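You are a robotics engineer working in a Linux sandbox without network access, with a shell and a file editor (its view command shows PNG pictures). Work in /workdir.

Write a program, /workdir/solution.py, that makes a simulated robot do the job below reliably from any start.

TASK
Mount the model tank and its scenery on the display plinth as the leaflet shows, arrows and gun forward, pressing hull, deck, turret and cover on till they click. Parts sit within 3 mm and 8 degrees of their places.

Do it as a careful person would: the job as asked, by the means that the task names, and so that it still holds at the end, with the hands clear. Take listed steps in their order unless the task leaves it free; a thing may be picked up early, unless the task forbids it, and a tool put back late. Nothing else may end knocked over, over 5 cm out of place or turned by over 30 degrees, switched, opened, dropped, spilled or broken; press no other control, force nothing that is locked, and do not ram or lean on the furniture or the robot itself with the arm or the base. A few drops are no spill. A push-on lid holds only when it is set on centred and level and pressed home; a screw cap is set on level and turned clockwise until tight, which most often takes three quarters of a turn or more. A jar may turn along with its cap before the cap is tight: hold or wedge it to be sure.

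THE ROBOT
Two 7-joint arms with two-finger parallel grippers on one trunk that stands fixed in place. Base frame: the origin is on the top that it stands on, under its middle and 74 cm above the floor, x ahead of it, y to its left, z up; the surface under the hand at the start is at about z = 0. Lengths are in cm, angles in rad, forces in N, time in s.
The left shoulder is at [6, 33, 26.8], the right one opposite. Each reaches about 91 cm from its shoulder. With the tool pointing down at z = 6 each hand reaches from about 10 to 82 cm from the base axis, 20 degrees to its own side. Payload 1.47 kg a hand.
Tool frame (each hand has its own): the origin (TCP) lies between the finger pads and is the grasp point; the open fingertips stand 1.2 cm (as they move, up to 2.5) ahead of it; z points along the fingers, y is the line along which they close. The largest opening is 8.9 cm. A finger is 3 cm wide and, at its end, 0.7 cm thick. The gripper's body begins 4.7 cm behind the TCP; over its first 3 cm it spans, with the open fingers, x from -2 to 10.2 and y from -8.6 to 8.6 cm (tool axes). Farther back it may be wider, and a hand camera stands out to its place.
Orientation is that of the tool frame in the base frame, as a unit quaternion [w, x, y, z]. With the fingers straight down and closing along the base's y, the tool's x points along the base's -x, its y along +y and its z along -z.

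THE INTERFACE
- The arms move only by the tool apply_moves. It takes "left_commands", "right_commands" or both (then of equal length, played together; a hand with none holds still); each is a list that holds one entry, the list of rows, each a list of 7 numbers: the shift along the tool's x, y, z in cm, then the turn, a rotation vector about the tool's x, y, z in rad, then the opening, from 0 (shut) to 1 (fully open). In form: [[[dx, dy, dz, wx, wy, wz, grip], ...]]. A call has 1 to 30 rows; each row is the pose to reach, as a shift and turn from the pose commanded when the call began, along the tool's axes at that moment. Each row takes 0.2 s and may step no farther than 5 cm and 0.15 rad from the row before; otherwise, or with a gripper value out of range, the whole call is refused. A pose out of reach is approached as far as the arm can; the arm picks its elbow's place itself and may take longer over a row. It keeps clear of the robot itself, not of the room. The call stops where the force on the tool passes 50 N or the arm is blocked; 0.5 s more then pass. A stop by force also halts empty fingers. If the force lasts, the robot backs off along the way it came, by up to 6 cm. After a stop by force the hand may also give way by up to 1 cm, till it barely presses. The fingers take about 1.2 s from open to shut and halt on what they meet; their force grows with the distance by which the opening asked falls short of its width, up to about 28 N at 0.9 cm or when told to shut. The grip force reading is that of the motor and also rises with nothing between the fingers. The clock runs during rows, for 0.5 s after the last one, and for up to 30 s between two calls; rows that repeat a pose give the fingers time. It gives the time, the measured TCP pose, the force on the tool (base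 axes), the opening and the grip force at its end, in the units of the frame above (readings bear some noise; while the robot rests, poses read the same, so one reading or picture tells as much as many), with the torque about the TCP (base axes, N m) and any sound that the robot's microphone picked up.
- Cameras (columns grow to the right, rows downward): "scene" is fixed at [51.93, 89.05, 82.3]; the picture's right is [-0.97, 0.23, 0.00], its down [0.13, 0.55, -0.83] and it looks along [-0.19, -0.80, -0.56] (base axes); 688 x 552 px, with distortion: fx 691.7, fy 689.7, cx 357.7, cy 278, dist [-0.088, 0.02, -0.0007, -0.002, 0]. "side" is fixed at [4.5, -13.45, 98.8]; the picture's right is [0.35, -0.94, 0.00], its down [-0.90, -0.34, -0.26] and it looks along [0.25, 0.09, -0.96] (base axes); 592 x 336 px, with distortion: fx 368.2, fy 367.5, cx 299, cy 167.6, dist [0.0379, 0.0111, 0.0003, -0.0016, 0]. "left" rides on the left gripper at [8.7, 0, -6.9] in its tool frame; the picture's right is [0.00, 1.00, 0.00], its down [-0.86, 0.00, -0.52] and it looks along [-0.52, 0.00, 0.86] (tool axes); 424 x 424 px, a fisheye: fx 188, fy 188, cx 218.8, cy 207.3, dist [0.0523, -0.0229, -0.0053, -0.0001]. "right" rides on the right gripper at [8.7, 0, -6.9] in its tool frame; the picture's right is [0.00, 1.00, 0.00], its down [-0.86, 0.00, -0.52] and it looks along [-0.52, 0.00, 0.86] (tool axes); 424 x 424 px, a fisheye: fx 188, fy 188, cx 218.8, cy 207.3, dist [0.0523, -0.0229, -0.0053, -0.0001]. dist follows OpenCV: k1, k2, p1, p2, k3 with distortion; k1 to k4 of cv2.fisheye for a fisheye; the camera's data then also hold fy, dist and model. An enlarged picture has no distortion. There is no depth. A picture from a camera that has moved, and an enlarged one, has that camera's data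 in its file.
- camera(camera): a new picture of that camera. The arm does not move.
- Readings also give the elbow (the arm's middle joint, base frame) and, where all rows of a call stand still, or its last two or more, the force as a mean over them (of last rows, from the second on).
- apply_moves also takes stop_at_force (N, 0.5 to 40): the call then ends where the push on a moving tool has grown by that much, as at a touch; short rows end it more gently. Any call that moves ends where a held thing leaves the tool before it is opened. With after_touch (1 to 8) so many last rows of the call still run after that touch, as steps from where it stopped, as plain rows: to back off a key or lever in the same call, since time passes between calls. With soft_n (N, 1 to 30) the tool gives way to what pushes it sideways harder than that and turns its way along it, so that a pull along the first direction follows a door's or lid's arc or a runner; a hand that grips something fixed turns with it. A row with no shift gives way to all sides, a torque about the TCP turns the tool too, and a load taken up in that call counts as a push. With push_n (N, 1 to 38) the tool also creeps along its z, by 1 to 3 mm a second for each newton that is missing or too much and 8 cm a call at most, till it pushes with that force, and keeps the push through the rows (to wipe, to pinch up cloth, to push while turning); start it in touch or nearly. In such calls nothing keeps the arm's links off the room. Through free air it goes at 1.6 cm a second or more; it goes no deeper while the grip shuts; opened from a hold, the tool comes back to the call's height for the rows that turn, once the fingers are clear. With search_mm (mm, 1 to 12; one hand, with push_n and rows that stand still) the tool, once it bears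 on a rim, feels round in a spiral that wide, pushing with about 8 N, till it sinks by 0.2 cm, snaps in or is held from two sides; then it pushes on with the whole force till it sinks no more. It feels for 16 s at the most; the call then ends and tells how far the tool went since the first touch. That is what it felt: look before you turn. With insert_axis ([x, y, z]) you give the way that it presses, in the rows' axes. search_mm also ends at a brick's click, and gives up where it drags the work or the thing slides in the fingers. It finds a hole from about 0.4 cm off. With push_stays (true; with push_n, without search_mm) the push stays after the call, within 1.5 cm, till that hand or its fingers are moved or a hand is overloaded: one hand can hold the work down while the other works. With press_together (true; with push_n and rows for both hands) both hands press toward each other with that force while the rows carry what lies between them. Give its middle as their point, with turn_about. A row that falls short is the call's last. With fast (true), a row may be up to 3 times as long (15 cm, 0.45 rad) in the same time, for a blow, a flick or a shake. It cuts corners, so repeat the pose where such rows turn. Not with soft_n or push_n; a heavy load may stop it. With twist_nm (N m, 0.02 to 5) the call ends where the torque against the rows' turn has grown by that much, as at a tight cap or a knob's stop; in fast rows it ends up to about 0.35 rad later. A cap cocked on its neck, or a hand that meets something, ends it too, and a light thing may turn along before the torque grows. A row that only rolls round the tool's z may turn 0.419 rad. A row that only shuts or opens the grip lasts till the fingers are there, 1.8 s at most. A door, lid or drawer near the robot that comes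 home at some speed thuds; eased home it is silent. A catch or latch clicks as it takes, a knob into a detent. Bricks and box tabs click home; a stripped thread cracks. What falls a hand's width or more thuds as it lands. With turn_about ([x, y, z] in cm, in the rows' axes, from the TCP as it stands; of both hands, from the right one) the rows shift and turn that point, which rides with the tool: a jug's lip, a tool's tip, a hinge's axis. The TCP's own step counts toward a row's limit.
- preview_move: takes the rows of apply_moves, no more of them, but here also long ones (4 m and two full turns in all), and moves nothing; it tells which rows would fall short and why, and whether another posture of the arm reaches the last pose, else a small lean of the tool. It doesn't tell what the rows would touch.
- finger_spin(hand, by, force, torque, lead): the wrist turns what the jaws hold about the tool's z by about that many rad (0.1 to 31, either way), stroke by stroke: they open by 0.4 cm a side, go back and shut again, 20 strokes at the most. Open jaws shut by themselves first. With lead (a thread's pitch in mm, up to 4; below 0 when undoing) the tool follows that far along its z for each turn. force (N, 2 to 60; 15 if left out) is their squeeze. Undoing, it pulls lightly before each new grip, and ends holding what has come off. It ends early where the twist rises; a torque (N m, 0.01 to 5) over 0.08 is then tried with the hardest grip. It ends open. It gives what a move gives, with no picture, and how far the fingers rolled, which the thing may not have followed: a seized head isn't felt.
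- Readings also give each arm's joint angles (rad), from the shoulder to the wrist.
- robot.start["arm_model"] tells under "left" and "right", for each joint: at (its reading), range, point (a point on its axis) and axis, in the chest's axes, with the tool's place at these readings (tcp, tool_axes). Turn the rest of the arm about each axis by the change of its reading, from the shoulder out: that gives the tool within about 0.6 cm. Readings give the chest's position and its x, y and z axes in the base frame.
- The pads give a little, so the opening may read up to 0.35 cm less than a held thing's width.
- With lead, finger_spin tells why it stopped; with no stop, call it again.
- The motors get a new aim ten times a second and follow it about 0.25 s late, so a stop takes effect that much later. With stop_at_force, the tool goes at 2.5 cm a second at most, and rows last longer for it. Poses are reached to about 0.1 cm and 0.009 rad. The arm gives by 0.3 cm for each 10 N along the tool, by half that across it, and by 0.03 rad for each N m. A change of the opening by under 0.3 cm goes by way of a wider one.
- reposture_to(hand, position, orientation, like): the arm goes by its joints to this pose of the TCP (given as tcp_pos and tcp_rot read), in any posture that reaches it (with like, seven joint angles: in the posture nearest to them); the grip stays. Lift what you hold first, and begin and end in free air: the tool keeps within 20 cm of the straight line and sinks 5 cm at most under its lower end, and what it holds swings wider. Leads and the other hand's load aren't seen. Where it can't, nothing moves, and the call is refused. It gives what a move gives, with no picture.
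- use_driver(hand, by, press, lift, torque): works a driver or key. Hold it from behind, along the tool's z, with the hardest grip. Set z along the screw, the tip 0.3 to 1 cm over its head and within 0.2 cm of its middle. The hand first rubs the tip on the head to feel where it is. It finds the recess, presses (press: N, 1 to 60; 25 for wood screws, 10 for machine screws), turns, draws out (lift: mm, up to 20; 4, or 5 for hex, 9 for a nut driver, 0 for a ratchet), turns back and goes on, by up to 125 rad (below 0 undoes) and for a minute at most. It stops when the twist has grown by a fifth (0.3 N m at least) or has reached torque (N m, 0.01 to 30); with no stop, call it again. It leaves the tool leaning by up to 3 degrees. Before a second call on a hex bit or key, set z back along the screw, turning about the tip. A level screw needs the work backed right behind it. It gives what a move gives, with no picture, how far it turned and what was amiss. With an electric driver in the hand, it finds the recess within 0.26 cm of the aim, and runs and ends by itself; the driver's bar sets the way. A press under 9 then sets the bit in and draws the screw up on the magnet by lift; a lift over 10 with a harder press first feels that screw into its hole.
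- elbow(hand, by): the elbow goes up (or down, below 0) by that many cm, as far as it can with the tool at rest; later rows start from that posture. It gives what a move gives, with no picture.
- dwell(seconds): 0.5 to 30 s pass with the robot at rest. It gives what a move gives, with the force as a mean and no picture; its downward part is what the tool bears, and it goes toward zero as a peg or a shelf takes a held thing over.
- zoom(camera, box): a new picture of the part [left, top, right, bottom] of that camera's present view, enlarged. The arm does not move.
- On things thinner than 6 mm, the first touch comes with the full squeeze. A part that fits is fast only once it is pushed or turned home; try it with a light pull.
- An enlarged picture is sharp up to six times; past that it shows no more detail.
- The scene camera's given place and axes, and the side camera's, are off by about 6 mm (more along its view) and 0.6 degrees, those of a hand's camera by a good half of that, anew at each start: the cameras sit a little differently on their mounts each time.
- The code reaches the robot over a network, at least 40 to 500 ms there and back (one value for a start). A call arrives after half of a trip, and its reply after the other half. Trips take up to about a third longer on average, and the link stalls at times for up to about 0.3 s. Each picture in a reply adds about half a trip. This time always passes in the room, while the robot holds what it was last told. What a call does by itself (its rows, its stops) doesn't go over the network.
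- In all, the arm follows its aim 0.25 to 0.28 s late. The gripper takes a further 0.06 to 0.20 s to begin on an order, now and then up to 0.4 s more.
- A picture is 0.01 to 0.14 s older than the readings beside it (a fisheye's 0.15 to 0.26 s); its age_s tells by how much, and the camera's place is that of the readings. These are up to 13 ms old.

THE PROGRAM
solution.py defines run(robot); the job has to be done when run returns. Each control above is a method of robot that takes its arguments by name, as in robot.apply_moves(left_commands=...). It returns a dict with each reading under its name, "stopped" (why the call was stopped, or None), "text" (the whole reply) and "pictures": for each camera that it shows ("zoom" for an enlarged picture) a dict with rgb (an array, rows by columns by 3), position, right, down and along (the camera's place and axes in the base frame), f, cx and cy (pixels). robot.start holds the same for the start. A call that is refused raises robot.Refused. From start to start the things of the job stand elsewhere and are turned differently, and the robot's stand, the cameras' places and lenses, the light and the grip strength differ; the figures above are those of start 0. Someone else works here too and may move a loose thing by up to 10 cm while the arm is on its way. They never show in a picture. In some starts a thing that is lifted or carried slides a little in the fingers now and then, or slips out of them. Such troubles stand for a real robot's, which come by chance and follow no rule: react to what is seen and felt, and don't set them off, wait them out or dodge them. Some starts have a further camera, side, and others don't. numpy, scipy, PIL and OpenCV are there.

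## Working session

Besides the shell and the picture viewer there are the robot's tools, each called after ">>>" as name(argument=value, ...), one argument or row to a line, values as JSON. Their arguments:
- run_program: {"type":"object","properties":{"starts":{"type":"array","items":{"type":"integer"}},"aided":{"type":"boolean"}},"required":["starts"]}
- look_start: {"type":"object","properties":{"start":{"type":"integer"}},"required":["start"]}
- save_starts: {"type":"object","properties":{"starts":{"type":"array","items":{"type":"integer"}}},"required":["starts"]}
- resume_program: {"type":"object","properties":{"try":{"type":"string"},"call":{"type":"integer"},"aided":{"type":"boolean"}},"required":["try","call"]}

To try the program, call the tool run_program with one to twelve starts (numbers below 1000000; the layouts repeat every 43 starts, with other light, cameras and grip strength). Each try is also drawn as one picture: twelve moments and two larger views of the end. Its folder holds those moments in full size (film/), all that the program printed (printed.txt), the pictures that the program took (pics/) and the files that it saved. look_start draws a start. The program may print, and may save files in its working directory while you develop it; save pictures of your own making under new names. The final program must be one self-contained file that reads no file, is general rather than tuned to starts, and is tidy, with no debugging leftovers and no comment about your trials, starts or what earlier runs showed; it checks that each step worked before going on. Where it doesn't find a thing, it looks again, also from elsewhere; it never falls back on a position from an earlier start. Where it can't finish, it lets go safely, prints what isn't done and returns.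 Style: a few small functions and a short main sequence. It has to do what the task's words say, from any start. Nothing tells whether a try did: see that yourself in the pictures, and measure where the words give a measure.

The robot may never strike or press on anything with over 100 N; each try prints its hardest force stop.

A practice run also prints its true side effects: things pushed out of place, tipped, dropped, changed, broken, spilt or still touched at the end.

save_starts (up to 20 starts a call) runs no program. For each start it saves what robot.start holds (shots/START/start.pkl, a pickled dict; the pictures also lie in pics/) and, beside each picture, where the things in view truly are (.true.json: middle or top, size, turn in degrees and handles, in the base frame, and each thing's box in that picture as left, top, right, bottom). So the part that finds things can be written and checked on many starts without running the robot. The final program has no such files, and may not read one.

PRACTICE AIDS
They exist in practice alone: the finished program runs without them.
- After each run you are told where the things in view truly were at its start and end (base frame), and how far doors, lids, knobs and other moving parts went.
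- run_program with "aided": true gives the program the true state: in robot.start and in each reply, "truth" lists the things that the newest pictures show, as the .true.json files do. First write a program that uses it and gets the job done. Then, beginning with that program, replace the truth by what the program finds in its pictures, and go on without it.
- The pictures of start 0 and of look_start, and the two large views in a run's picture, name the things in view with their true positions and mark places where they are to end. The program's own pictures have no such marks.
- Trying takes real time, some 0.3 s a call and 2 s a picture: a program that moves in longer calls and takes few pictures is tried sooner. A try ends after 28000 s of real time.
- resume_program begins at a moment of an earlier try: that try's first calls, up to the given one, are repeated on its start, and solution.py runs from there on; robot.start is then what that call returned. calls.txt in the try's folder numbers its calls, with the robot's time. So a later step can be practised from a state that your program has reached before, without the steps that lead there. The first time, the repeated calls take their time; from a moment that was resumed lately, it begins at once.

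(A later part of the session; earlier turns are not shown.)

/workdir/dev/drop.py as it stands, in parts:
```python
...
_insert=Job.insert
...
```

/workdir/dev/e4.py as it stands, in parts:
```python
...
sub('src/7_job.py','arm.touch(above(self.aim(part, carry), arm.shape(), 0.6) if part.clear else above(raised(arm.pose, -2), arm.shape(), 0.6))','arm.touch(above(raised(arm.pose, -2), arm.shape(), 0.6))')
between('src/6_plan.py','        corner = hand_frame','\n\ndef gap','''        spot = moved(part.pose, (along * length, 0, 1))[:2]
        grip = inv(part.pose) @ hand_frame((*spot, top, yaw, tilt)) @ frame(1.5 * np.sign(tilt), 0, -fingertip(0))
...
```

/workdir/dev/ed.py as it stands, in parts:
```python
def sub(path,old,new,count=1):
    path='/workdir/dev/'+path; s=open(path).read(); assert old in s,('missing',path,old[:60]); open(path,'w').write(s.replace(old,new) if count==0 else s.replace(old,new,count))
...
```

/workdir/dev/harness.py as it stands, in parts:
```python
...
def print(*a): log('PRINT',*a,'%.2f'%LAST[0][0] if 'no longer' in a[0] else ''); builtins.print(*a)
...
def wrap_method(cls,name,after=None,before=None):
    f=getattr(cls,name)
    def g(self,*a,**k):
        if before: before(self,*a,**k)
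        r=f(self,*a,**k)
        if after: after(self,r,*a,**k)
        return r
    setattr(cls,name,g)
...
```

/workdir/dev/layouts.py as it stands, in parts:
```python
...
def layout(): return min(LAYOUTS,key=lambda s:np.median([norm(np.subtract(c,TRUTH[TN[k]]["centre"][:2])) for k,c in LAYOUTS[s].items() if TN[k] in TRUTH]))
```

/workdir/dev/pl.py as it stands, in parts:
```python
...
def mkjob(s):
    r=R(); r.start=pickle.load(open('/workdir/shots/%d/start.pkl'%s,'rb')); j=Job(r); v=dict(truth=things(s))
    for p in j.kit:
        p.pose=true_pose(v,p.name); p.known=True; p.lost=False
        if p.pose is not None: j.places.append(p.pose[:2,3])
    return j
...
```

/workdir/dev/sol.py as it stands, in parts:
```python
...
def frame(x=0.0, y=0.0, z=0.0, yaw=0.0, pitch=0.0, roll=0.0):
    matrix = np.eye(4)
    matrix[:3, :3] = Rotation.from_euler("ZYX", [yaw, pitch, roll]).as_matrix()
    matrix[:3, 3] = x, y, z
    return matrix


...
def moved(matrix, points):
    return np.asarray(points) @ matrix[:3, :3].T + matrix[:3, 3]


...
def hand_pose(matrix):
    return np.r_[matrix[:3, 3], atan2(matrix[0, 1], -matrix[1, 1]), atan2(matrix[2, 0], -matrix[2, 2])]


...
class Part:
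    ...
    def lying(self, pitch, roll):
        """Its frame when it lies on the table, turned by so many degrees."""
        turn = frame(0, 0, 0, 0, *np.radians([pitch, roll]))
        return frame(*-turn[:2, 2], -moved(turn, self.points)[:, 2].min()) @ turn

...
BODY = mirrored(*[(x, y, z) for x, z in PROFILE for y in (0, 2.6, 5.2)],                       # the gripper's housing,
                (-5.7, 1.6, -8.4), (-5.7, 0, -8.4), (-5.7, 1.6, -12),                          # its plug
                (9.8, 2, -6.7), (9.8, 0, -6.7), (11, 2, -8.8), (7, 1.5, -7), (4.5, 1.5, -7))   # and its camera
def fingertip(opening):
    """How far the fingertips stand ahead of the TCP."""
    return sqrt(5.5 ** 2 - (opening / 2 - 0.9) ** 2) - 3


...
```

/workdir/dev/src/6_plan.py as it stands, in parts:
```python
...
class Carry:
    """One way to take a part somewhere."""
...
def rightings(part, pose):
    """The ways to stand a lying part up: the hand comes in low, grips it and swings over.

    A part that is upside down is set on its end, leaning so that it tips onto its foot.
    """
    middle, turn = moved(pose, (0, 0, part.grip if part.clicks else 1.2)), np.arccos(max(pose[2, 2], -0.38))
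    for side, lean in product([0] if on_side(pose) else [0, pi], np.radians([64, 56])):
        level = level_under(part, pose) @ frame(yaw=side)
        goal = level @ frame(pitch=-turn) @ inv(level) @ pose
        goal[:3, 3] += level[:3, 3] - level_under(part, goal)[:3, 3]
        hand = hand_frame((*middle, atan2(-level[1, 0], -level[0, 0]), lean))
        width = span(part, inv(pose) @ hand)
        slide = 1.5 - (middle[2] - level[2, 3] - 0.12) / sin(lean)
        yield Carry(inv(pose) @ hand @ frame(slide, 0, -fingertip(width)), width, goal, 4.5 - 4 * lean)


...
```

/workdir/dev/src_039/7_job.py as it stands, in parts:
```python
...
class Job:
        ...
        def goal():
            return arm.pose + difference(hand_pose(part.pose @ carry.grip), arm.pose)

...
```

```bash
cd /workdir/dev; for f in harness.py layouts.py flip.py drop.py lg.py ck.py tr.py st.py cn.py pl.py ed.py; do echo "=== $f"; cat $f; done; ls ../runs | tail -20; nproc; free -g
```

```text
=== harness.py


# ================================================================ DEV HARNESS
import pickle, time, traceback, builtins
TN={'plinth':'display plinth','wall':'miniature brick wall','name plate':'name plate','drums':'miniature oil drums','tree':'miniature fir tree','hull':'tracked lower hull','deck':'model deck','turret':'model turret','cover':'clear display cover'}
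TRUTH={}; PICS=[]; LOG=[]; CALLS=[0]; JOB=[]; TAG=['']; AIDED=[0]
np.set_printoptions(precision=3,suppress=True,linewidth=200)
def log(*a): LOG.append('[%d] '%CALLS[0]+' '.join(str(x) for x in a))
def print(*a): log('PRINT',*a,'%.2f'%LAST[0][0] if 'no longer' in a[0] else ''); builtins.print(*a)
def true_pose(name):
    t=TRUTH.get(TN[name])
    if t is None: return None
    return frame(*t['centre'][:2],max(0,t['foot_top_z'][0]) if t['foot_top_z'][0]>.3 else 0,np.radians(t['yaw']))@frame({'hull':.08,'turret':2.9}.get(name,0))
def brief(T): return None if T is None else np.r_[T[:3,3],np.degrees(Rotation.from_matrix(T[:3,:3]).as_euler('ZYX'))].round(2)
def tr(name):
    t=TRUTH.get(TN[name]); return None if t is None else (t['centre'],t['yaw'],t['tilt'],t['foot_top_z'])
class Spy:
    def __init__(s,robot):
        s.last=dict(robot.start); s.robot=robot; s.start=robot.start; s.Refused=robot.Refused; s.note(robot.start)
    def note(s,o):
        for t in o.get('truth') or []:
            old=TRUTH.get(t['name']); held=[TN[a.load.name] for j in JOB for a in j.arms if a.load]
            if old and t['name'] in TN.values() and t['name'] not in held and (norm(np.subtract(old['centre'],t['centre']))>.19): (t['name']==TN['plinth'] or not any(TN[p.name]==t['name'] for j in JOB for p in j.seats)) and log('MOVED',t['name'],old['centre'],old['yaw'],'->',t['centre'],t['yaw'],t['tilt'])
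            TRUTH[t['name']]=t
    def __getattr__(s,name):
        def call(**kw):
            o=getattr(s.robot,name)(**kw)
            if name=='preview_move':
                if 'every row' not in o['text']: log('preview',list(kw)[0][:5],o['text'][:150].replace('\n',' '))
                return o
            CALLS[0]+=1; s.note(o); s.last.update(o)
            for sd in ('left','right'):
                if sd+'_commands' in kw and o[sd+'_elbow'][2]<34: log('WARN elbow',sd,o[sd+'_elbow'],o[sd+'_tcp_pos'],o[sd+'_joint angles'])
            if 'leant' in o['text']: log('WARN',[l for l in o['text'].split('\n') if 'leant' in l])
            side=next((k.split('_')[0] for k in kw if k.endswith('_commands')),None)
            if side and (o['stopped'] and 'force on the tool changed' not in o['stopped'] or o.get('heard') and o['heard']!='snap' or any('out of reach' in k for k in o) or VERBOSE):
                log('  ',side,np.array(o[side+'_tcp_pos']),'F',o[side+'_force'],'w',o[side+'_width'],str(o['stopped'])[:70],'HEARD '+str(o['heard']) if o.get('heard') else '',['SHORT' for k in o if 'out of reach' in k] or '')
            return o
        return call
VERBOSE=False
def wrap_method(cls,name,after=None,before=None):
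    f=getattr(cls,name)
    def g(self,*a,**k):
        if before: before(self,*a,**k)
        r=f(self,*a,**k)
        if after: after(self,r,*a,**k)
        return r
    setattr(cls,name,g)
def keep(arm,view,*a,**k):
    p=dict(view.picture); p['rgb']=cv2.imencode('.png',p['rgb'])[1]
    st=[f.name for f in traceback.extract_stack() if f.name not in('g','keep','run','<module>')][-4:]
    PICS.append(dict(pic=p,side=arm.side,call=CALLS[0],opening=arm.opening,truth=dict(TRUTH),err=arm.mount_error,load=arm.load and arm.load.name,hold=arm.hold,stack=st,tag=TAG[0],poses={q.name:q.pose for q in JOB[0].kit}))
wrap_method(Arm,'look',keep)
wrap_method(Job,'__init__',lambda j,r,*a:JOB.append(j))
wrap_method(Job,'calibrate',lambda j,r:log('calibrated',j.arm.side,j.arm.mount_error,err(j.plinth)))
wrap_method(Job,'work_on',lambda j,r,p:p in j.seats and (AIDED[0] and j.arm.look(moved(j.others(None)[p],p.points)),log('DONE',p.name,rel(p))) or not r and log('GAVE UP',p.name,tr(p.name)),lambda j,p,*a:TAG[0]!=p.name and (TAG.__setitem__(0,p.name),log('=====',p.name,'t',getattr(j.right.robot,'last',{}).get('time_s') if CALLS[0] else 0)))
wrap_method(Job,'drag',lambda j,r,p,c:log('DRAGGED',brief(c.goal),tr(p.name)))
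wrap_method(Job,'in_seat',lambda j,r,p:(not r or LAST[0][0]<.6) and log('WARN in_seat',p.name,'%.2f'%LAST[0][0],rel(p)))
wrap_method(Arm,'untangle',lambda a,r:log('WARN untangled',a.side))
def err(p,pose=None):
    t=true_pose(p.name); pose=p.pose if pose is None else pose
    if t is None: return brief(pose).tolist()
    if tr(p.name)[2]>5 or not upright(pose): return brief(level_under(p,pose))[:4].tolist(),'up' if upright(pose) else 'lying',tr(p.name)
    return 'err',brief(inv(t)@pose)[:4].tolist()
wrap_method(Job,'inspect',lambda j,r,p,pl:log('inspect',p.name,pl.round(0),'%.2f'%r[0],'LOW' if r[0]<p.par else '',err(p,r[1])))
LAST=[0]
_matches=matches
def matches(*a):
    for x in _matches(*a): LAST[0]=x; yield x
wrap_method(Job,'measure',lambda j,r,p:log('measure',p.name,'%.2f'%LAST[0][0],'fit moved %.2f'%norm((p.pose-LAST[0][1])[:2,3]),err(p)))
wrap_method(Job,'choose',lambda j,r,p,c,l:log('choose',l,r and (j.arm.side,hand_pose(p.pose@r.grip).round(2).tolist(),hand_pose(r.goal@r.grip).round(2).tolist(),round(j.ranked(p,p.pose,[r])[0][0],1))))
wrap_method(Job,'pick',lambda j,r,p,c:log('picked w',j.arm.opening,j.arm.robot.last[j.arm.side+'_finger_force'],round(j.arm.grip*8.9,2)))
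wrap_method(Job,'put_down',lambda j,r,g:log('put_down',brief(g),tr(TAG[0])))
wrap_method(Arm,'touch',lambda a,r,g,f=0:log('   touch %.2f'%r,a.robot.last[a.side+'_force'],a.clicks,rel(next(p for p in JOB[0].kit if p.name==TAG[0]))))
wrap_method(Arm,'wiggle',lambda a,r,g,rr,f:log('   wiggle %d %.2f'%(len(rr),a.at[2,3]-g[2]),a.clicks))
wrap_method(Job,'press',lambda j,r,p,h:log('PRESSED',p.name,j.arm.clicks,rel(p)))
def rel(p):
    if true_pose('plinth') is None or true_pose(p.name) is None: return ''
    return 'off',(brief(inv(true_pose('plinth')@frame(*p.seat))@true_pose(p.name))[:4]).tolist(),'tilt',tr(p.name)[2]
HELD={}
def after_play(arm,r,poses,**k):
    if arm.load and TN[arm.load.name] in TRUTH:
        t=TRUTH[TN[arm.load.name]]; p=np.r_[moved(inv(arm.at),t['centre']),t['tilt']]
        old=HELD.get(id(arm.load))
        if old is None or old[1]!=GRASPS[0] or abs(p-old[0])[:3].max()>.17 or abs(p-old[0])[3]>1:
            if old is not None and old[1]==GRASPS[0]: log('SLID',arm.load.name,(p-old[0]).round(2),'hand tilt %.2f'%arm.pose[4],'z %.1f'%arm.pose[2],'tilt',t['tilt'])
            HELD[id(arm.load)]=(p,GRASPS[0])
    if r and 'stop_at_force' in k and 'touch' not in [f.name for f in traceback.extract_stack()]: log('WARN guard',(arm.at[:3,3]-poses[-1][:3]).round(2),k['stop_at_force'],'F',arm.robot.last[arm.side+'_force'])
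GRASPS=[0]
def after_open(arm,r,w=9):
    if 'click'==traceback.extract_stack()[-3].name and w<arm.opening-.05: log('light grip',arm.robot.last[arm.side+'_finger_force'])
    if w==0:
        GRASPS[0]+=1
        for q in JOB[0].kit:
            t=TRUTH.get(TN[q.name])
            if t: HELD[id(q)]=(np.r_[moved(inv(arm.at),t['centre']),t['tilt']],GRASPS[0])
wrap_method(Arm,'play',after_play); wrap_method(Arm,'open',after_open)
_run=run
def run(robot):
    t=time.time(); c=time.process_time(); AIDED[0]='truth' in robot.start
    try: _run(Spy(robot))
    except Exception: log('CRASH',traceback.format_exc()); builtins.print('CRASH')
    finally:
        log('END real %.0f cpu %.0f pics %d'%(time.time()-t,time.process_time()-c,len(PICS)))
        open('log.txt','w').write('\n'.join(LOG)+'\n'); pickle.dump(PICS,open('views.pkl','wb'))
=== layouts.py

LAYOUTS={0: {'plinth': [29.6, -13.4], 'wall': [33.8, 7.0], 'name plate': [43.3, -4.6], 'drums': [19.9, -2.7], 'tree': [48.4, -7.3], 'hull': [8.2, -18.5], 'deck': [22.1, -27.9], 'turret': [43.6, -27.7], 'cover': [18.4, 11.4]}, 1: {'plinth': [15.2, -11.3], 'wall': [42.4, -27.4], 'name plate': [46.4, -36.4], 'drums': [30.8, -1.8], 'tree': [29.2, -8.9], 'hull': [24.6, -32.4], 'deck': [37.1, -25.6], 'turret': [42.8, -13.0], 'cover': [29.2, 21.3]}, 2: {'plinth': [19.4, -0.6], 'wall': [10.5, -21.1], 'name plate': [42.6, -13.5], 'drums': [37.1, -14.3], 'tree': [50.0, -14.1], 'hull': [22.8, -22.6], 'deck': [37.5, -22.7], 'turret': [28.6, -11.7], 'cover': [30.8, 21.2]}, 3: {'plinth': [18.0, -11.3], 'wall': [40.2, -36.6], 'name plate': [35.9, 14.4], 'drums': [36.3, -30.4], 'tree': [34.3, -3.7], 'hull': [20.2, -29.2], 'deck': [32.9, -13.5], 'turret': [44.3, -18.9], 'cover': [19.4, 18.0]}, 4: {'plinth': [28.6, -8.7], 'wall': [25.2, 6.1], 'name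 plate': [38.8, -9.0], 'drums': [37.9, 1.6], 'tree': [20.9, -13.0], 'hull': [19.3, -23.6], 'deck': [32.6, -26.7], 'turret': [46.2, -12.5], 'cover': [43.1, 19.9]}, 5: {'plinth': [30.7, -9.5], 'wall': [39.8, 3.3], 'name plate': [27.6, -28.7], 'drums': [48.3, 9.1], 'tree': [46.4, -20.8], 'hull': [20.5, -25.5], 'deck': [36.5, -27.7], 'turret': [47.0, -32.3], 'cover': [27.1, 22.0]}, 6: {'plinth': [21.7, -1.9], 'wall': [31.1, 6.9], 'name plate': [34.7, -5.8], 'drums': [45.1, -36.5], 'tree': [37.1, 10.4], 'hull': [37.7, -15.6], 'deck': [37.2, -31.9], 'turret': [6.6, -13.6], 'cover': [31.0, 19.8]}, 7: {'plinth': [28.7, 26.8], 'wall': [48.9, -7.8], 'name plate': [26.8, -7.1], 'drums': [37.8, -6.6], 'tree': [17.0, -5.4], 'hull': [15.6, -18.9], 'deck': [31.5, -20.6], 'turret': [47.6, -25.1], 'cover': [37.1, 8.4]}, 8: {'plinth': [27.2, -6.6], 'wall': [45.6, 15.1], 'name plate': [43.7, 5.4], 'drums': [50.4, 4.9], 'tree': [34.2, 16.3], 'hull': [34.4, -22.9], 'deck': [38.7, -9.1], 'turret': [39.6, -34.0], 'cover': [30.0, 9.1]}, 9: {'plinth': [17.6, -6.8], 'wall': [35.1, 1.1], 'name plate': [23.3, -16.9], 'drums': [29.7, -13.8], 'tree': [27.2, 3.1], 'hull': [28.5, -27.2], 'deck': [45.6, -7.4], 'turret': [44.7, -26.4], 'cover': [28.9, 12.4]}, 10: {'plinth': [29.1, 2.0], 'wall': [31.3, -10.8], 'name plate': [29.5, -19.5], 'drums': [42.6, -9.3], 'tree': [27.2, -25.7], 'hull': [56.2, -33.1], 'deck': [39.9, -19.1], 'turret': [43.9, -34.0], 'cover': [39.8, 18.6]}, 11: {'plinth': [21.3, -3.7], 'wall': [35.3, -36.5], 'name plate': [27.7, 8.4], 'drums': [36.5, -10.7], 'tree': [36.4, 6.2], 'hull': [26.9, -26.3], 'deck': [45.7, -14.7], 'turret': [47.4, -32.0], 'cover': [36.6, 17.5]}, 12: {'plinth': [32.5, -25.9], 'wall': [48.7, -28.1], 'name plate': [39.3, -43.4], 'drums': [24.0, 2.6], 'tree': [21.1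, -18.3], 'hull': [16.6, -46.6], 'deck': [43.2, -35.0], 'turret': [29.6, -42.3], 'cover': [35.1, -8.5]}, 13: {'plinth': [18.8, 2.3], 'wall': [42.8, -32.5], 'name plate': [43.2, -3.8], 'drums': [27.7, 17.6], 'tree': [25.7, -7.1], 'hull': [6.1, -23.7], 'deck': [27.3, -24.2], 'turret': [30.1, -13.6], 'cover': [38.2, 12.8]}, 14: {'plinth': [21.5, -11.1], 'wall': [36.4, -25.2], 'name plate': [49.5, -35.2], 'drums': [47.9, -30.6], 'tree': [50.3, -12.2], 'hull': [24.1, -24.4], 'deck': [52.9, -44.1], 'turret': [35.1, -35.2], 'cover': [27.3, 10.2]}, 15: {'plinth': [27.2, -30.2], 'wall': [54.3, -64.5], 'name plate': [24.5, -42.6], 'drums': [39.9, -44.5], 'tree': [45.7, -41.6], 'hull': [11.5, -46.6], 'deck': [38.7, -59.6], 'turret': [9.5, -63.5], 'cover': [34.0, -11.6]}, 16: {'plinth': [17.9, -11.0], 'wall': [34.8, -10.9], 'name plate': [42.1, -10.7], 'drums': [33.7, -21.8], 'tree': [31.7, -16.4], 'hull': [22.3, -23.5], 'deck': [34.8, -29.5], 'turret': [45.6, -30.2], 'cover': [26.6, 10.5]}, 17: {'plinth': [30.7, -21.1], 'wall': [38.4, -37.8], 'name plate': [38.5, -44.6], 'drums': [48.8, -24.3], 'tree': [31.2, -29.0], 'hull': [28.6, -50.3], 'deck': [48.2, -51.9], 'turret': [15.1, -46.9], 'cover': [31.2, -1.2]}, 18: {'plinth': [29.2, -6.4], 'wall': [42.7, -17.8], 'name plate': [41.7, -27.7], 'drums': [41.2, -40.5], 'tree': [45.8, -1.7], 'hull': [20.5, -30.1], 'deck': [22.9, -20.7], 'turret': [35.1, -36.0], 'cover': [28.0, 9.9]}, 19: {'plinth': [27.6, -37.1], 'wall': [49.4, -64.9], 'name plate': [42.8, -21.0], 'drums': [44.2, -63.3], 'tree': [48.8, -39.9], 'hull': [24.1, -49.2], 'deck': [17.1, -62.8], 'turret': [34.2, -71.2], 'cover': [19.1, -17.5]}, 20: {'plinth': [24.4, -7.6], 'wall': [42.6, -20.4], 'name plate': [37.7, -21.2], 'drums': [49.2, -20.9], 'tree': [27.3, -30.2], 'hull':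 [16.0, -21.0], 'deck': [39.2, -8.1], 'turret': [52.9, -33.8], 'cover': [39.8, 8.9]}, 21: {'plinth': [21.9, -31.7], 'wall': [43.1, -44.9], 'name plate': [24.3, -52.6], 'drums': [49.2, -47.8], 'tree': [42.7, -13.2], 'hull': [12.9, -50.8], 'deck': [36.4, -33.1], 'turret': [32.4, -48.3], 'cover': [33.4, -9.0]}, 22: {'plinth': [27.4, -3.2], 'wall': [44.0, -7.1], 'name plate': [19.6, -7.1], 'drums': [42.3, -22.5], 'tree': [48.2, 17.4], 'hull': [18.3, -26.1], 'deck': [30.1, -31.2], 'turret': [47.2, -32.2], 'cover': [29.8, 23.0]}, 23: {'plinth': [20.8, -3.7], 'wall': [45.7, -15.1], 'name plate': [32.3, -11.4], 'drums': [13.0, -9.6], 'tree': [42.2, -3.6], 'hull': [25.7, -30.2], 'deck': [34.4, -19.9], 'turret': [38.8, -29.9], 'cover': [25.8, 18.1]}, 24: {'plinth': [24.5, -22.4], 'wall': [34.5, -18.7], 'name plate': [37.2, -6.9], 'drums': [14.1, 20.9], 'tree': [32.3, -12.1], 'hull': [0.2, -17.2], 'deck': [12.3, -21.7], 'turret': [43.1, -33.2], 'cover': [27.8, 13.7]}, 25: {'plinth': [15.1, -17.3], 'wall': [24.5, -26.6], 'name plate': [48.0, -11.0], 'drums': [39.9, -14.9], 'tree': [32.2, -7.3], 'hull': [20.8, -39.7], 'deck': [43.9, -24.0], 'turret': [39.4, -36.2], 'cover': [35.5, 2.8]}, 26: {'plinth': [30.4, -12.3], 'wall': [23.4, -20.9], 'name plate': [10.7, -22.0], 'drums': [31.8, 2.8], 'tree': [38.4, -18.2], 'hull': [31.2, -30.1], 'deck': [16.6, -10.8], 'turret': [46.1, -15.7], 'cover': [29.7, 22.0]}, 27: {'plinth': [34.9, -33.0], 'wall': [43.0, -50.9], 'name plate': [9.9, -61.3], 'drums': [37.6, -45.6], 'tree': [44.2, -15.4], 'hull': [48.5, -59.3], 'deck': [18.1, -48.0], 'turret': [33.8, -63.6], 'cover': [31.0, -14.8]}, 28: {'plinth': [26.3, -7.4], 'wall': [39.0, 4.6], 'name plate': [12.1, -12.7], 'drums': [27.3, 4.5], 'tree': [45.9, -5.0], 'hull': [20.6, -31.7], 'deck': [27.6,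 -32.3], 'turret': [45.0, -25.9], 'cover': [36.4, 18.7]}, 29: {'plinth': [30.6, -10.9], 'wall': [22.5, -1.7], 'name plate': [46.1, 11.1], 'drums': [46.5, -22.1], 'tree': [17.2, -22.2], 'hull': [25.4, -30.7], 'deck': [35.2, -32.9], 'turret': [41.2, -17.3], 'cover': [27.3, 12.6]}, 30: {'plinth': [12.8, -16.0], 'wall': [33.4, -25.5], 'name plate': [41.8, -33.4], 'drums': [46.5, -25.3], 'tree': [19.6, -17.0], 'hull': [27.4, -37.7], 'deck': [16.1, -35.3], 'turret': [26.7, -45.1], 'cover': [32.3, 13.9]}, 31: {'plinth': [32.0, -0.3], 'wall': [30.0, -21.2], 'name plate': [38.4, -10.1], 'drums': [49.0, -10.7], 'tree': [46.0, 8.4], 'hull': [21.3, -31.5], 'deck': [22.2, -10.5], 'turret': [38.2, -21.8], 'cover': [28.5, 18.3]}, 32: {'plinth': [37.7, -16.8], 'wall': [24.9, 3.5], 'name plate': [47.4, -0.2], 'drums': [28.3, -7.8], 'tree': [19.9, -7.5], 'hull': [33.9, -34.1], 'deck': [11.7, -19.6], 'turret': [56.4, -37.4], 'cover': [35.4, 17.6]}, 33: {'plinth': [21.9, -2.0], 'wall': [39.2, 4.1], 'name plate': [15.0, -25.4], 'drums': [22.3, 18.6], 'tree': [32.8, -18.8], 'hull': [18.7, -15.5], 'deck': [35.0, -13.0], 'turret': [44.2, -33.6], 'cover': [30.7, 12.2]}, 34: {'plinth': [28.6, -2.8], 'wall': [43.4, -27.2], 'name plate': [31.5, -15.7], 'drums': [42.0, -10.2], 'tree': [46.9, 17.8], 'hull': [21.1, -30.8], 'deck': [29.9, -26.7], 'turret': [17.5, -17.1], 'cover': [39.2, 10.0]}, 35: {'plinth': [20.7, -25.8], 'wall': [41.8, -28.7], 'name plate': [46.1, -48.1], 'drums': [33.3, -30.2], 'tree': [49.2, -17.8], 'hull': [17.3, -45.8], 'deck': [31.2, -49.9], 'turret': [13.5, -55.3], 'cover': [33.6, -6.9]}, 36: {'plinth': [17.4, -2.4], 'wall': [30.4, -11.3], 'name plate': [40.4, -5.5], 'drums': [33.7, -16.1], 'tree': [34.4, -2.1], 'hull': [20.9, -31.5], 'deck': [28.1, -20.5], 'turret': [45.0, -14.6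], 'cover': [39.8, 19.3]}, 37: {'plinth': [26.1, -1.0], 'wall': [19.6, 8.2], 'name plate': [29.6, -11.7], 'drums': [23.9, -9.3], 'tree': [39.8, -15.4], 'hull': [16.3, -17.8], 'deck': [45.0, -17.4], 'turret': [33.2, -36.5], 'cover': [32.1, 16.3]}, 38: {'plinth': [25.5, -1.1], 'wall': [18.0, -3.5], 'name plate': [37.6, -9.0], 'drums': [41.2, -16.3], 'tree': [32.6, -12.0], 'hull': [31.6, -25.0], 'deck': [22.9, -29.0], 'turret': [36.9, -36.4], 'cover': [44.6, 0.8]}, 39: {'plinth': [16.7, -10.7], 'wall': [28.7, -20.9], 'name plate': [36.5, 11.2], 'drums': [33.3, -3.1], 'tree': [30.0, 8.0], 'hull': [25.9, -31.9], 'deck': [40.1, -26.1], 'turret': [38.9, -9.1], 'cover': [22.6, 17.9]}, 40: {'plinth': [26.5, 23.1], 'wall': [11.0, -14.3], 'name plate': [22.7, -21.8], 'drums': [38.1, -8.7], 'tree': [29.9, -20.1], 'hull': [45.0, -19.3], 'deck': [23.4, -8.4], 'turret': [33.8, -31.9], 'cover': [38.6, 8.5]}, 41: {'plinth': [17.2, 1.5], 'wall': [41.9, -26.5], 'name plate': [29.2, -24.0], 'drums': [9.2, -19.3], 'tree': [25.9, -31.4], 'hull': [35.8, -5.4], 'deck': [16.4, -15.1], 'turret': [31.3, -37.8], 'cover': [22.9, 17.5]}, 42: {'plinth': [28.2, -47.6], 'wall': [20.1, -36.7], 'name plate': [49.7, -57.2], 'drums': [36.4, -51.9], 'tree': [36.1, -47.3], 'hull': [8.3, -63.7], 'deck': [19.5, -53.8], 'turret': [42.6, -66.2], 'cover': [41.9, -24.4]}}
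def layout(): return min(LAYOUTS,key=lambda s:np.median([norm(np.subtract(c,TRUTH[TN[k]]["centre"][:2])) for k,c in LAYOUTS[s].items() if TN[k] in TRUTH]))
=== flip.py

# deliberate flips (practice only)
_init=Job.__init__; FLIP=set()
def init(job,robot):
    _init(job,robot)
    if layout() not in (13,30): job.parts[:]=job.parts[4:7]; FLIP.update(job.parts)
Job.__init__=init
_advance=Job.advance
def advance(job,part):
    if part in FLIP:
        part.pose=part.pose@part.lying(0,180); log('FLIP',part.name)
    _advance(job,part)
    job.arm.look()
    if tr(part.name)[2]>45 or part.tries>2: FLIP.discard(part)
    log('now',tr(part.name))
Job.advance=advance
=== drop.py

# deliberate drops (practice only)
import random
RNG=random.Random(); DROPPED=set()
_insert=Job.insert
def insert(job,part,seat):
    arm=job.arm
    if not DROPPED: RNG.seed(str(job.robot.start['right_tcp_pos'])+str(job.robot.start['left_force'])); DROPPED.update(RNG.sample([p.name for p in job.parts],4))
    if part.name not in DROPPED:
        DROPPED.add(part.name)
        R=arm.route(arm.pose,above(arm.unwound(hand_pose(job.plinth.pose@seat@inv(arm.hold))),arm.shape()),arm.shape())
        k=RNG.choice([2,3,4,5,6,7,8]); poses=[arm.pose]
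        for g in R[:k]:
            ch=g-poses[-1]; c=int(max(norm(ch[:3])/4,norm(ch[3:])/.13))+1; poses.extend(np.linspace(poses[-1],g,c+1)[1:])
        if len(poses)>8: arm.move(*poses[1:-7]); poses=poses[-8:]
        rows=arm.rows(poses[1:]+poses[-1:]*2)
        for r in list(rows.values())[0][0][-5:]: r[6]=min(1,(arm.opening+1.5)/8.9)
        arm.read(arm.robot.apply_moves(**rows)); arm.track(poses[-1]); arm.open(0); log('DROP',part.name,k); arm.move(arm.pose)
    return _insert(job,part,seat)
Job.insert=insert
=== lg.py
import sys,glob,re
# compact log view: lg.py run [starts] ; env V=1 for more
import os
pat=os.environ.get('P','PRINT|CRASH|Error|GAVE|HEARD|stopped|SHORT|END|LOW|put_down|WARN')
for st in (sys.argv[2:] or ['*']):
  for f in sorted(glob.glob('/workdir/runs/%03d_start%s/log.txt'%(int(sys.argv[1]),st)),key=lambda f:int(f.split('start')[1].split('/')[0])):
    L=open(f).read().split('\n'); cur=None; n={}
    for l in L:
        if '=====' in l: cur=l.split('===== ')[1].split(' t ')[0][-5:]
        if ' wiggle ' in l: n[cur]=n.get(cur,0)+1
    print('##',f.split('/')[-2],'wiggles',' '.join('%s:%d'%x for x in n.items()))
    seen={}
    for l in L:
        key=re.sub(r'[-\d\s.,]','',l)[:22]; seen[key]=seen.get(key,0)+1
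        if re.search(pat,l) and seen[key]<=int(os.environ.get('N',2)): print('  ',re.sub(' +',' ',l)[:int(os.environ.get('W',170))])
=== ck.py
import sys,glob,re
# one line per part: touches (t height), wiggles (w), clicks
for f in sorted(glob.glob('/workdir/runs/%03d_start%s/log.txt'%(int(sys.argv[1]),sys.argv[2] if len(sys.argv)>2 else '*'))):
    o=f.split('/')[-2]; c=0
    for l in open(f):
        if '=====' in l: o+=' | '+l.split('===== ')[1].split(' t ')[0][-5:]+':'
        m=re.search(r'touch (\S+) \[.*?\] (-?\d+)',l); w=re.search(r'wiggle (\d+) (\S+) (-?\d+)',l)
        if m: o+=' t'+m[1].replace('0.','.')
        if w: o+=' w'+w[2].replace('0.','.')
        if 'PRESSED' in l: o+='P'
        if 'light grip' in l: o+=' g'+l.split()[-1]
        if 'pop' in l: o+=' POP'
        if 'measure plinth' in l: o+=' ^'
        k=int(m[2]) if m else int(w[3]) if w else c
        if k>c: o+='!'
        c=k
    print(o[:int(sys.argv[3]) if len(sys.argv)>3 else 520])
=== tr.py
import sys,glob,re
# story of setbacks
for f in sorted(glob.glob('/workdir/runs/%03d_start%s/log.txt'%(int(sys.argv[1]),sys.argv[2] if len(sys.argv)>2 else '*'))):
    o=f.split('/')[-2]; on=0
    for l in open(f):
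        if '=====' in l: on=0
        if 'DROP' in l: o+='\n  '+l.strip()+':'; on=1
        elif 'PRINT Setback' in l and not (on and 'slipped' in l and o.endswith(':')): o+=('' if on else '\n  ')+' <'+l.split('Setback: the ')[-1].strip()[:34]+l.split()[0]+'>'; on=1
        elif on and 'inspect' in l:
            m=re.search(r"\] ([\d.]+) ",l[8:]); t=re.search(r"'(up|lying)', \(\[.*?, (\S+)\], \S+, (\d+)",l); e=re.search(r"'err', \[(.*)\]",l)
            o+=' i'+m[1][1:]+(':%s/t%s/z%s'%(t[1][0],t[3],t[2]) if t else ':ok' if e and max(abs(float(x)) for x in e[1].split(',')[:3])<.8 else ':x')
        elif on and 'put_down' in l: o+=' put(t%s)'%re.search(r'\], \S+, (\d+), \[',l)[1]
        elif on and 'DONE' in l: o+=' DONE'
        elif 'GAVE' in l or 'CRASH' in l or 'leant' in l: o+=' '+l.strip()[:40]
    print('\n'.join(x[:420] for x in o.split('\n')))
=== st.py
import sys,glob,re,numpy as np
D={}
for r in sys.argv[1:]:
  for f in glob.glob('/workdir/runs/%03d_start*/log.txt'%int(r)):
    cur=''
    for l in open(f):
        if '=====' in l: cur=l.split('===== ')[1].split(' t ')[0]
        m=re.search(r"measure (.*?) ([\d.]+)  fit.*'err', \[(.*)\]",l)
        if m:
            e=[float(x) for x in m[3].split(',')]; e[3]=(e[3]+90)%180-90
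            D.setdefault(m[1]+('/'+cur if m[1]=='plinth' else ''),[]).append([float(m[2]),e[0],e[1],e[3]])
for k,v in sorted(D.items()):
    v=np.array(v); print('%-18s n%3d like %.2f-%.2f  rms %s max %s'%(k,len(v),v[:,0].min(),v[:,0].max(),np.sqrt((v[:,1:]**2).mean(0)).round(2),abs(v[:,1:]).max(0).round(2)))
=== cn.py
import sys
L=[l.split() for l in open('/workdir/runs/%03d_start%s/calls.txt'%(int(sys.argv[1]),sys.argv[2])) if l[0].isdigit()]
M=[l for l in L if l[3]!='preview_move']
for n in sys.argv[3:]: print(n,' '.join(M[int(n)-1]))
=== pl.py
# offline planner check on all layouts with true poses
from off import *
import json
from multiprocessing import Pool
class R:
    Refused=KeyError
def things(s):
    T={}
    for f in glob.glob('/workdir/shots/%d/pics/*.true.json'%s):
        J=json.load(open(f)); J=J if isinstance(J,list) else J.get('things',J)
        for t in J: T[t['name']]=t
    return T
def mkjob(s):
    r=R(); r.start=pickle.load(open('/workdir/shots/%d/start.pkl'%s,'rb')); j=Job(r); v=dict(truth=things(s))
    for p in j.kit:
        p.pose=true_pose(v,p.name); p.known=True; p.lost=False
        if p.pose is not None: j.places.append(p.pose[:2,3])
    return j
def one(s):
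    j=mkjob(s); out=[]
    if j.plinth.pose is None: return s,'no plinth'
    for p in j.parts:
        if p.pose is None: out.append('?'); continue
        c,a,k=j.ranked(p,p.pose,j.onward(p,p.pose))[0]; t='%s%.1f'%(a.side[0],c)
        if c>7:
            c2,a2,k2=j.ranked(p,p.pose,shifts(p,j.handy_places(p)))[0]
            t='[%s %s %s: %s%.1f'%(p.name,brief(p.pose)[[0,1,3]].round(),t,a2.side[0],c2)
            if min(c,c2)>7.5:
                for c3,a3,k3 in j.ranked(p,p.pose,drags(p,j.open_places(p)))[:1]: t+=' drag %s%.1f %s %s'%(a3.side[0],c3,hand_pose(p.pose@k3.grip).round(1),(k3.goal-p.pose)[:2,3].round(1))
            t+=']'
        out.append(t); j.seats[p]=inv(j.plinth.pose)@k.goal
    return s,brief(j.plinth.pose)[[0,1,3]].round(),' '.join(out)
if __name__=='__main__':
    for r in Pool().map(one,[int(a) for a in sys.argv[1:]] or range(43)): print(*r)
=== ed.py
def sub(path,old,new,count=1):
    path='/workdir/dev/'+path; s=open(path).read(); assert old in s,('missing',path,old[:60]); open(path,'w').write(s.replace(old,new) if count==0 else s.replace(old,new,count))
def between(path,a,b,new):
    path='/workdir/dev/'+path; s=open(path).read(); i=s.index(a); j=s.index(b,i+1) if b else len(s); open(path,'w').write(s[:i]+new+s[j:])
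039_start52
039_start54
039_start56
039_start57
039_start58
039_start64
039_start67
040_start13
040_start30
041_start13
041_start30
042_start54
043_start13
043_start16
043_start30
043_start31
043_start4
043_start9
044_start13
044_start4
2
               total        used        free      shared  buff/cache   available
Mem:               3           0           3           0           0           3
Swap:              0           0           0
```

View /workdir/start0/pics/000_scene.png

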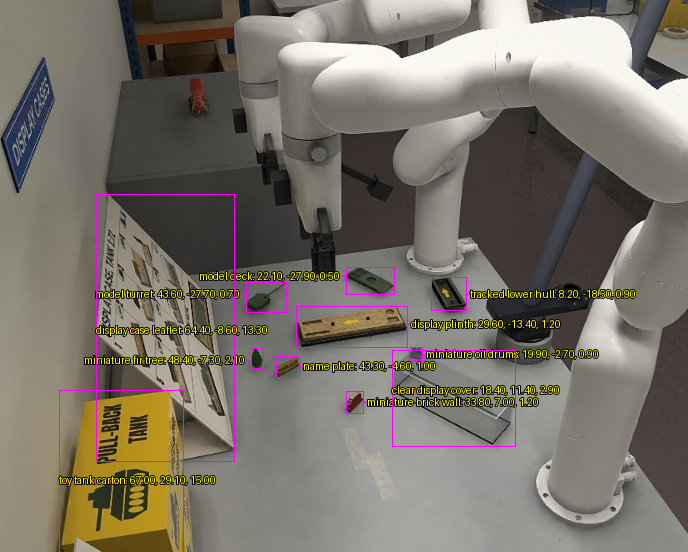

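```bash
cd /workdir/dev; cat off.py; python3 - <<'E'
from ed import *
sub('src/6_plan.py',"""        yield Carry(inv(pose) @ hand @ frame(slide, 0, -fingertip(width)), width, goal, 4.5 - 4 * lean)
""","""        if goal[2, 3] < 6:      # not on the tip of the gun
            yield Carry(inv(pose) @ hand @ frame(slide, 0, -fingertip(width)), width, goal, 4.5 - 4 * lean)
""")
sub('flip.py',"if layout() not in (13,30):","if layout() in FLIPS:")
sub('drop.py',"    arm=job.arm\n","    arm=job.arm\n    if LAY[0] not in DROPS: return _insert(job,part,seat)\n")
E
cat > mode.py <<'E'

LAY=[None]
wrap_method(Job,'__init__',lambda j,r,*a:LAY.__setitem__(0,layout()))
FLIPS=(4,9); DROPS=(1,5,6,11,16)
E
./build.sh harness.py layouts.py mode.py flip.py drop.py
cat > q1.py <<'E'
from pl import *
j=mkjob(4)
for p in j.parts[4:7]:
    pose=frame(35,-20,0,1.0)@p.lying(0,180)
    for c in rightings(p,pose):
        h=c.goal@c.grip; h0=pose@c.grip
        print(p.name,hand_pose(h0).round(2),hand_pose(h).round(2),'body z',moved(h0,BODY)[:,2].min().round(2),moved(h,BODY)[:,2].min().round(2),'part in tool',moved(inv(c.grip),p.points).min(0).round(1),moved(inv(c.grip),p.points).max(0).round(1))
E
python3 q1.py; grep -l "" ../runs/*/log.txt | sed 's/.*start\([0-9]*\).*/\1/' | awk '{print $1%43}' | sort -n | uniq -c | awk '{printf "%s:%s ",$2,$1}'
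```

```text
import sys,pickle,glob; sys.path.insert(0,'/workdir/dev')
from sol import *
np.set_printoptions(precision=3,suppress=True,linewidth=200)
TN={'plinth':'display plinth','wall':'miniature brick wall','name plate':'name plate','drums':'miniature oil drums','tree':'miniature fir tree','hull':'tracked lower hull','deck':'model deck','turret':'model turret','cover':'clear display cover'}
KIT={p.name:p for p in make_kit()}
def load(run,start='*'):
    out=[]
    for f in sorted(glob.glob('/workdir/runs/%03d_start%s/views.pkl'%(run,start))):
        V=pickle.load(open(f,'rb'))
        for v in V: v['run']=run; v['start']=int(f.split('start')[1].split('/')[0])
        out+=V
    return out
WH={}
def white(v):
    k=v['run'],v['start'],v['side']
    if k not in WH: WH[k]=np.median(cv2.imread('/workdir/runs/%03d_start%d/pics/000_%s.png'%k)[-55:-25,180:260,::-1],axis=(0,1))
    return WH[k]
def mkview(v,err=None,load=True):
    p=dict(v['pic'],rgb=cv2.imdecode(v['pic']['rgb'],-1))
    hid=[moved(v['hold'],q) for q in KIT[v['load']].pieces] if load and v['load'] and v['load']!='cover' else []
    w=View(p,white(v),v['err'] if err is None else err); w.hide([moved(w.hand,q) for q in (*fingers(v['opening']),*hid)]); return w
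def true_pose(v,name):
    t=v['truth'].get(TN[name])
    if t is None: return None
    return frame(*t['centre'][:2],t['foot_top_z'][0] if t['foot_top_z'][0]>.3 else 0,np.radians(t['yaw']))@frame({'hull':.08,'turret':2.9}.get(name,0))
def brief(T): return np.r_[T[:3,3],np.degrees(Rotation.from_matrix(T[:3,:3]).as_euler('ZYX'))].round(3)
def draw(view,items=(),text='',sc=1.0,gain=1.2):
    im=cv2.resize(np.clip(view.rgb[...,::-1]*170*gain,0,255).astype(np.uint8),None,fx=sc,fy=sc,interpolation=cv2.INTER_CUBIC if sc>1 else cv2.INTER_AREA)
    for part,pose in items:
        pts,n=outline(view,part,pose)
        for q in view.project(moved(pose,pts))[::2]: cv2.circle(im,tuple(np.round(((q+.5)*sc-.5)*16).astype(int).tolist()),10,(255,0,255),-1,cv2.LINE_AA,4)
    cv2.putText(im,text,(3,13),0,.45,(0,255,255))
    return im
def sheet(ims,cols,out='/workdir/dev/t.png'):
    ims=list(ims); h=max(i.shape[0] for i in ims); w=max(i.shape[1] for i in ims)
    ims=[cv2.copyMakeBorder(i,0,h-i.shape[0],0,w-i.shape[1],0) for i in ims]
    while len(ims)%cols: ims.append(ims[0]*0)
    cv2.imwrite(out,np.vstack([np.hstack(ims[i:i+cols]) for i in range(0,len(ims),cols)]))
1200 sol.py
hull [ 36.08 -18.31   2.51  -2.14   1.12] [ 33.73 -21.97   5.89  -2.14  -0.84] body z 1.07 3.02 part in tool [-3.5 -2.1 -1.9] [1.9 2.1 7.3]
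hull [ 36.01 -18.43   2.69  -2.14   0.98] [ 33.67 -22.07   5.68  -2.14  -0.98] body z 2.67 1.24 part in tool [-3.9 -2.1 -1.5] [2.4 2.  7.1]
hull [ 33.92 -21.69   2.51   1.     1.12] [ 36.27 -18.03   5.75   1.    -0.84] body z 1.07 2.88 part in tool [-3.5 -2.1 -2. ] [1.8 2.1 7.3]
hull [ 33.99 -21.57   2.69   1.     0.98] [ 36.33 -17.93   5.55   1.    -0.98] body z 2.67 1.1 part in tool [-3.9 -2.1 -1.6] [2.3 2.1 7.1]
deck [ 35.91 -18.59   2.51  -2.14   1.12] [ 33.4  -22.49   5.4   -2.14  -0.84] body z 1.07 2.54 part in tool [-3.6 -2.  -2.1] [1.3 2.  6.7]
deck [ 35.76 -18.82   2.7   -2.14   0.98] [ 33.36 -22.55   5.08  -2.14  -0.98] body z 2.67 0.64 part in tool [-4.2 -2.  -1.8] [1.9 2.  6.4]
deck [ 34.09 -21.41   2.51   1.     1.12] [ 36.6  -17.51   5.4    1.    -0.84] body z 1.07 2.54 part in tool [-3.1 -2.  -2.1] [1.3 2.  7. ]
deck [ 34.24 -21.18   2.7    1.     0.98] [ 36.64 -17.45   5.08   1.    -0.98] body z 2.67 0.64 part in tool [-3.6 -2.  -1.8] [1.9 2.  6.7]
turret [ 34.01 -21.54   2.54   1.     1.12] [ 36.55 -17.59   3.22   1.    -0.84] body z 1.1 0.35 part in tool [-4.9 -1.7 -4.8] [0.3 1.7 4.9]
turret [ 34.14 -21.34   2.73   1.     0.98] [ 36.59 -17.52   2.92   1.    -0.98] body z 2.7 -1.52 part in tool [-5.8 -1.7 -4.2] [0.6 1.7 4.8]
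0:2 1:4 2:2 3:4 4:4 5:1 6:5 7:2 8:9 9:3 10:1 11:2 12:2 13:5 14:2 15:3 16:1 17:1 19:4 21:3 24:3 25:1 26:1 29:1 30:4 31:1 35:2 42:2 
```

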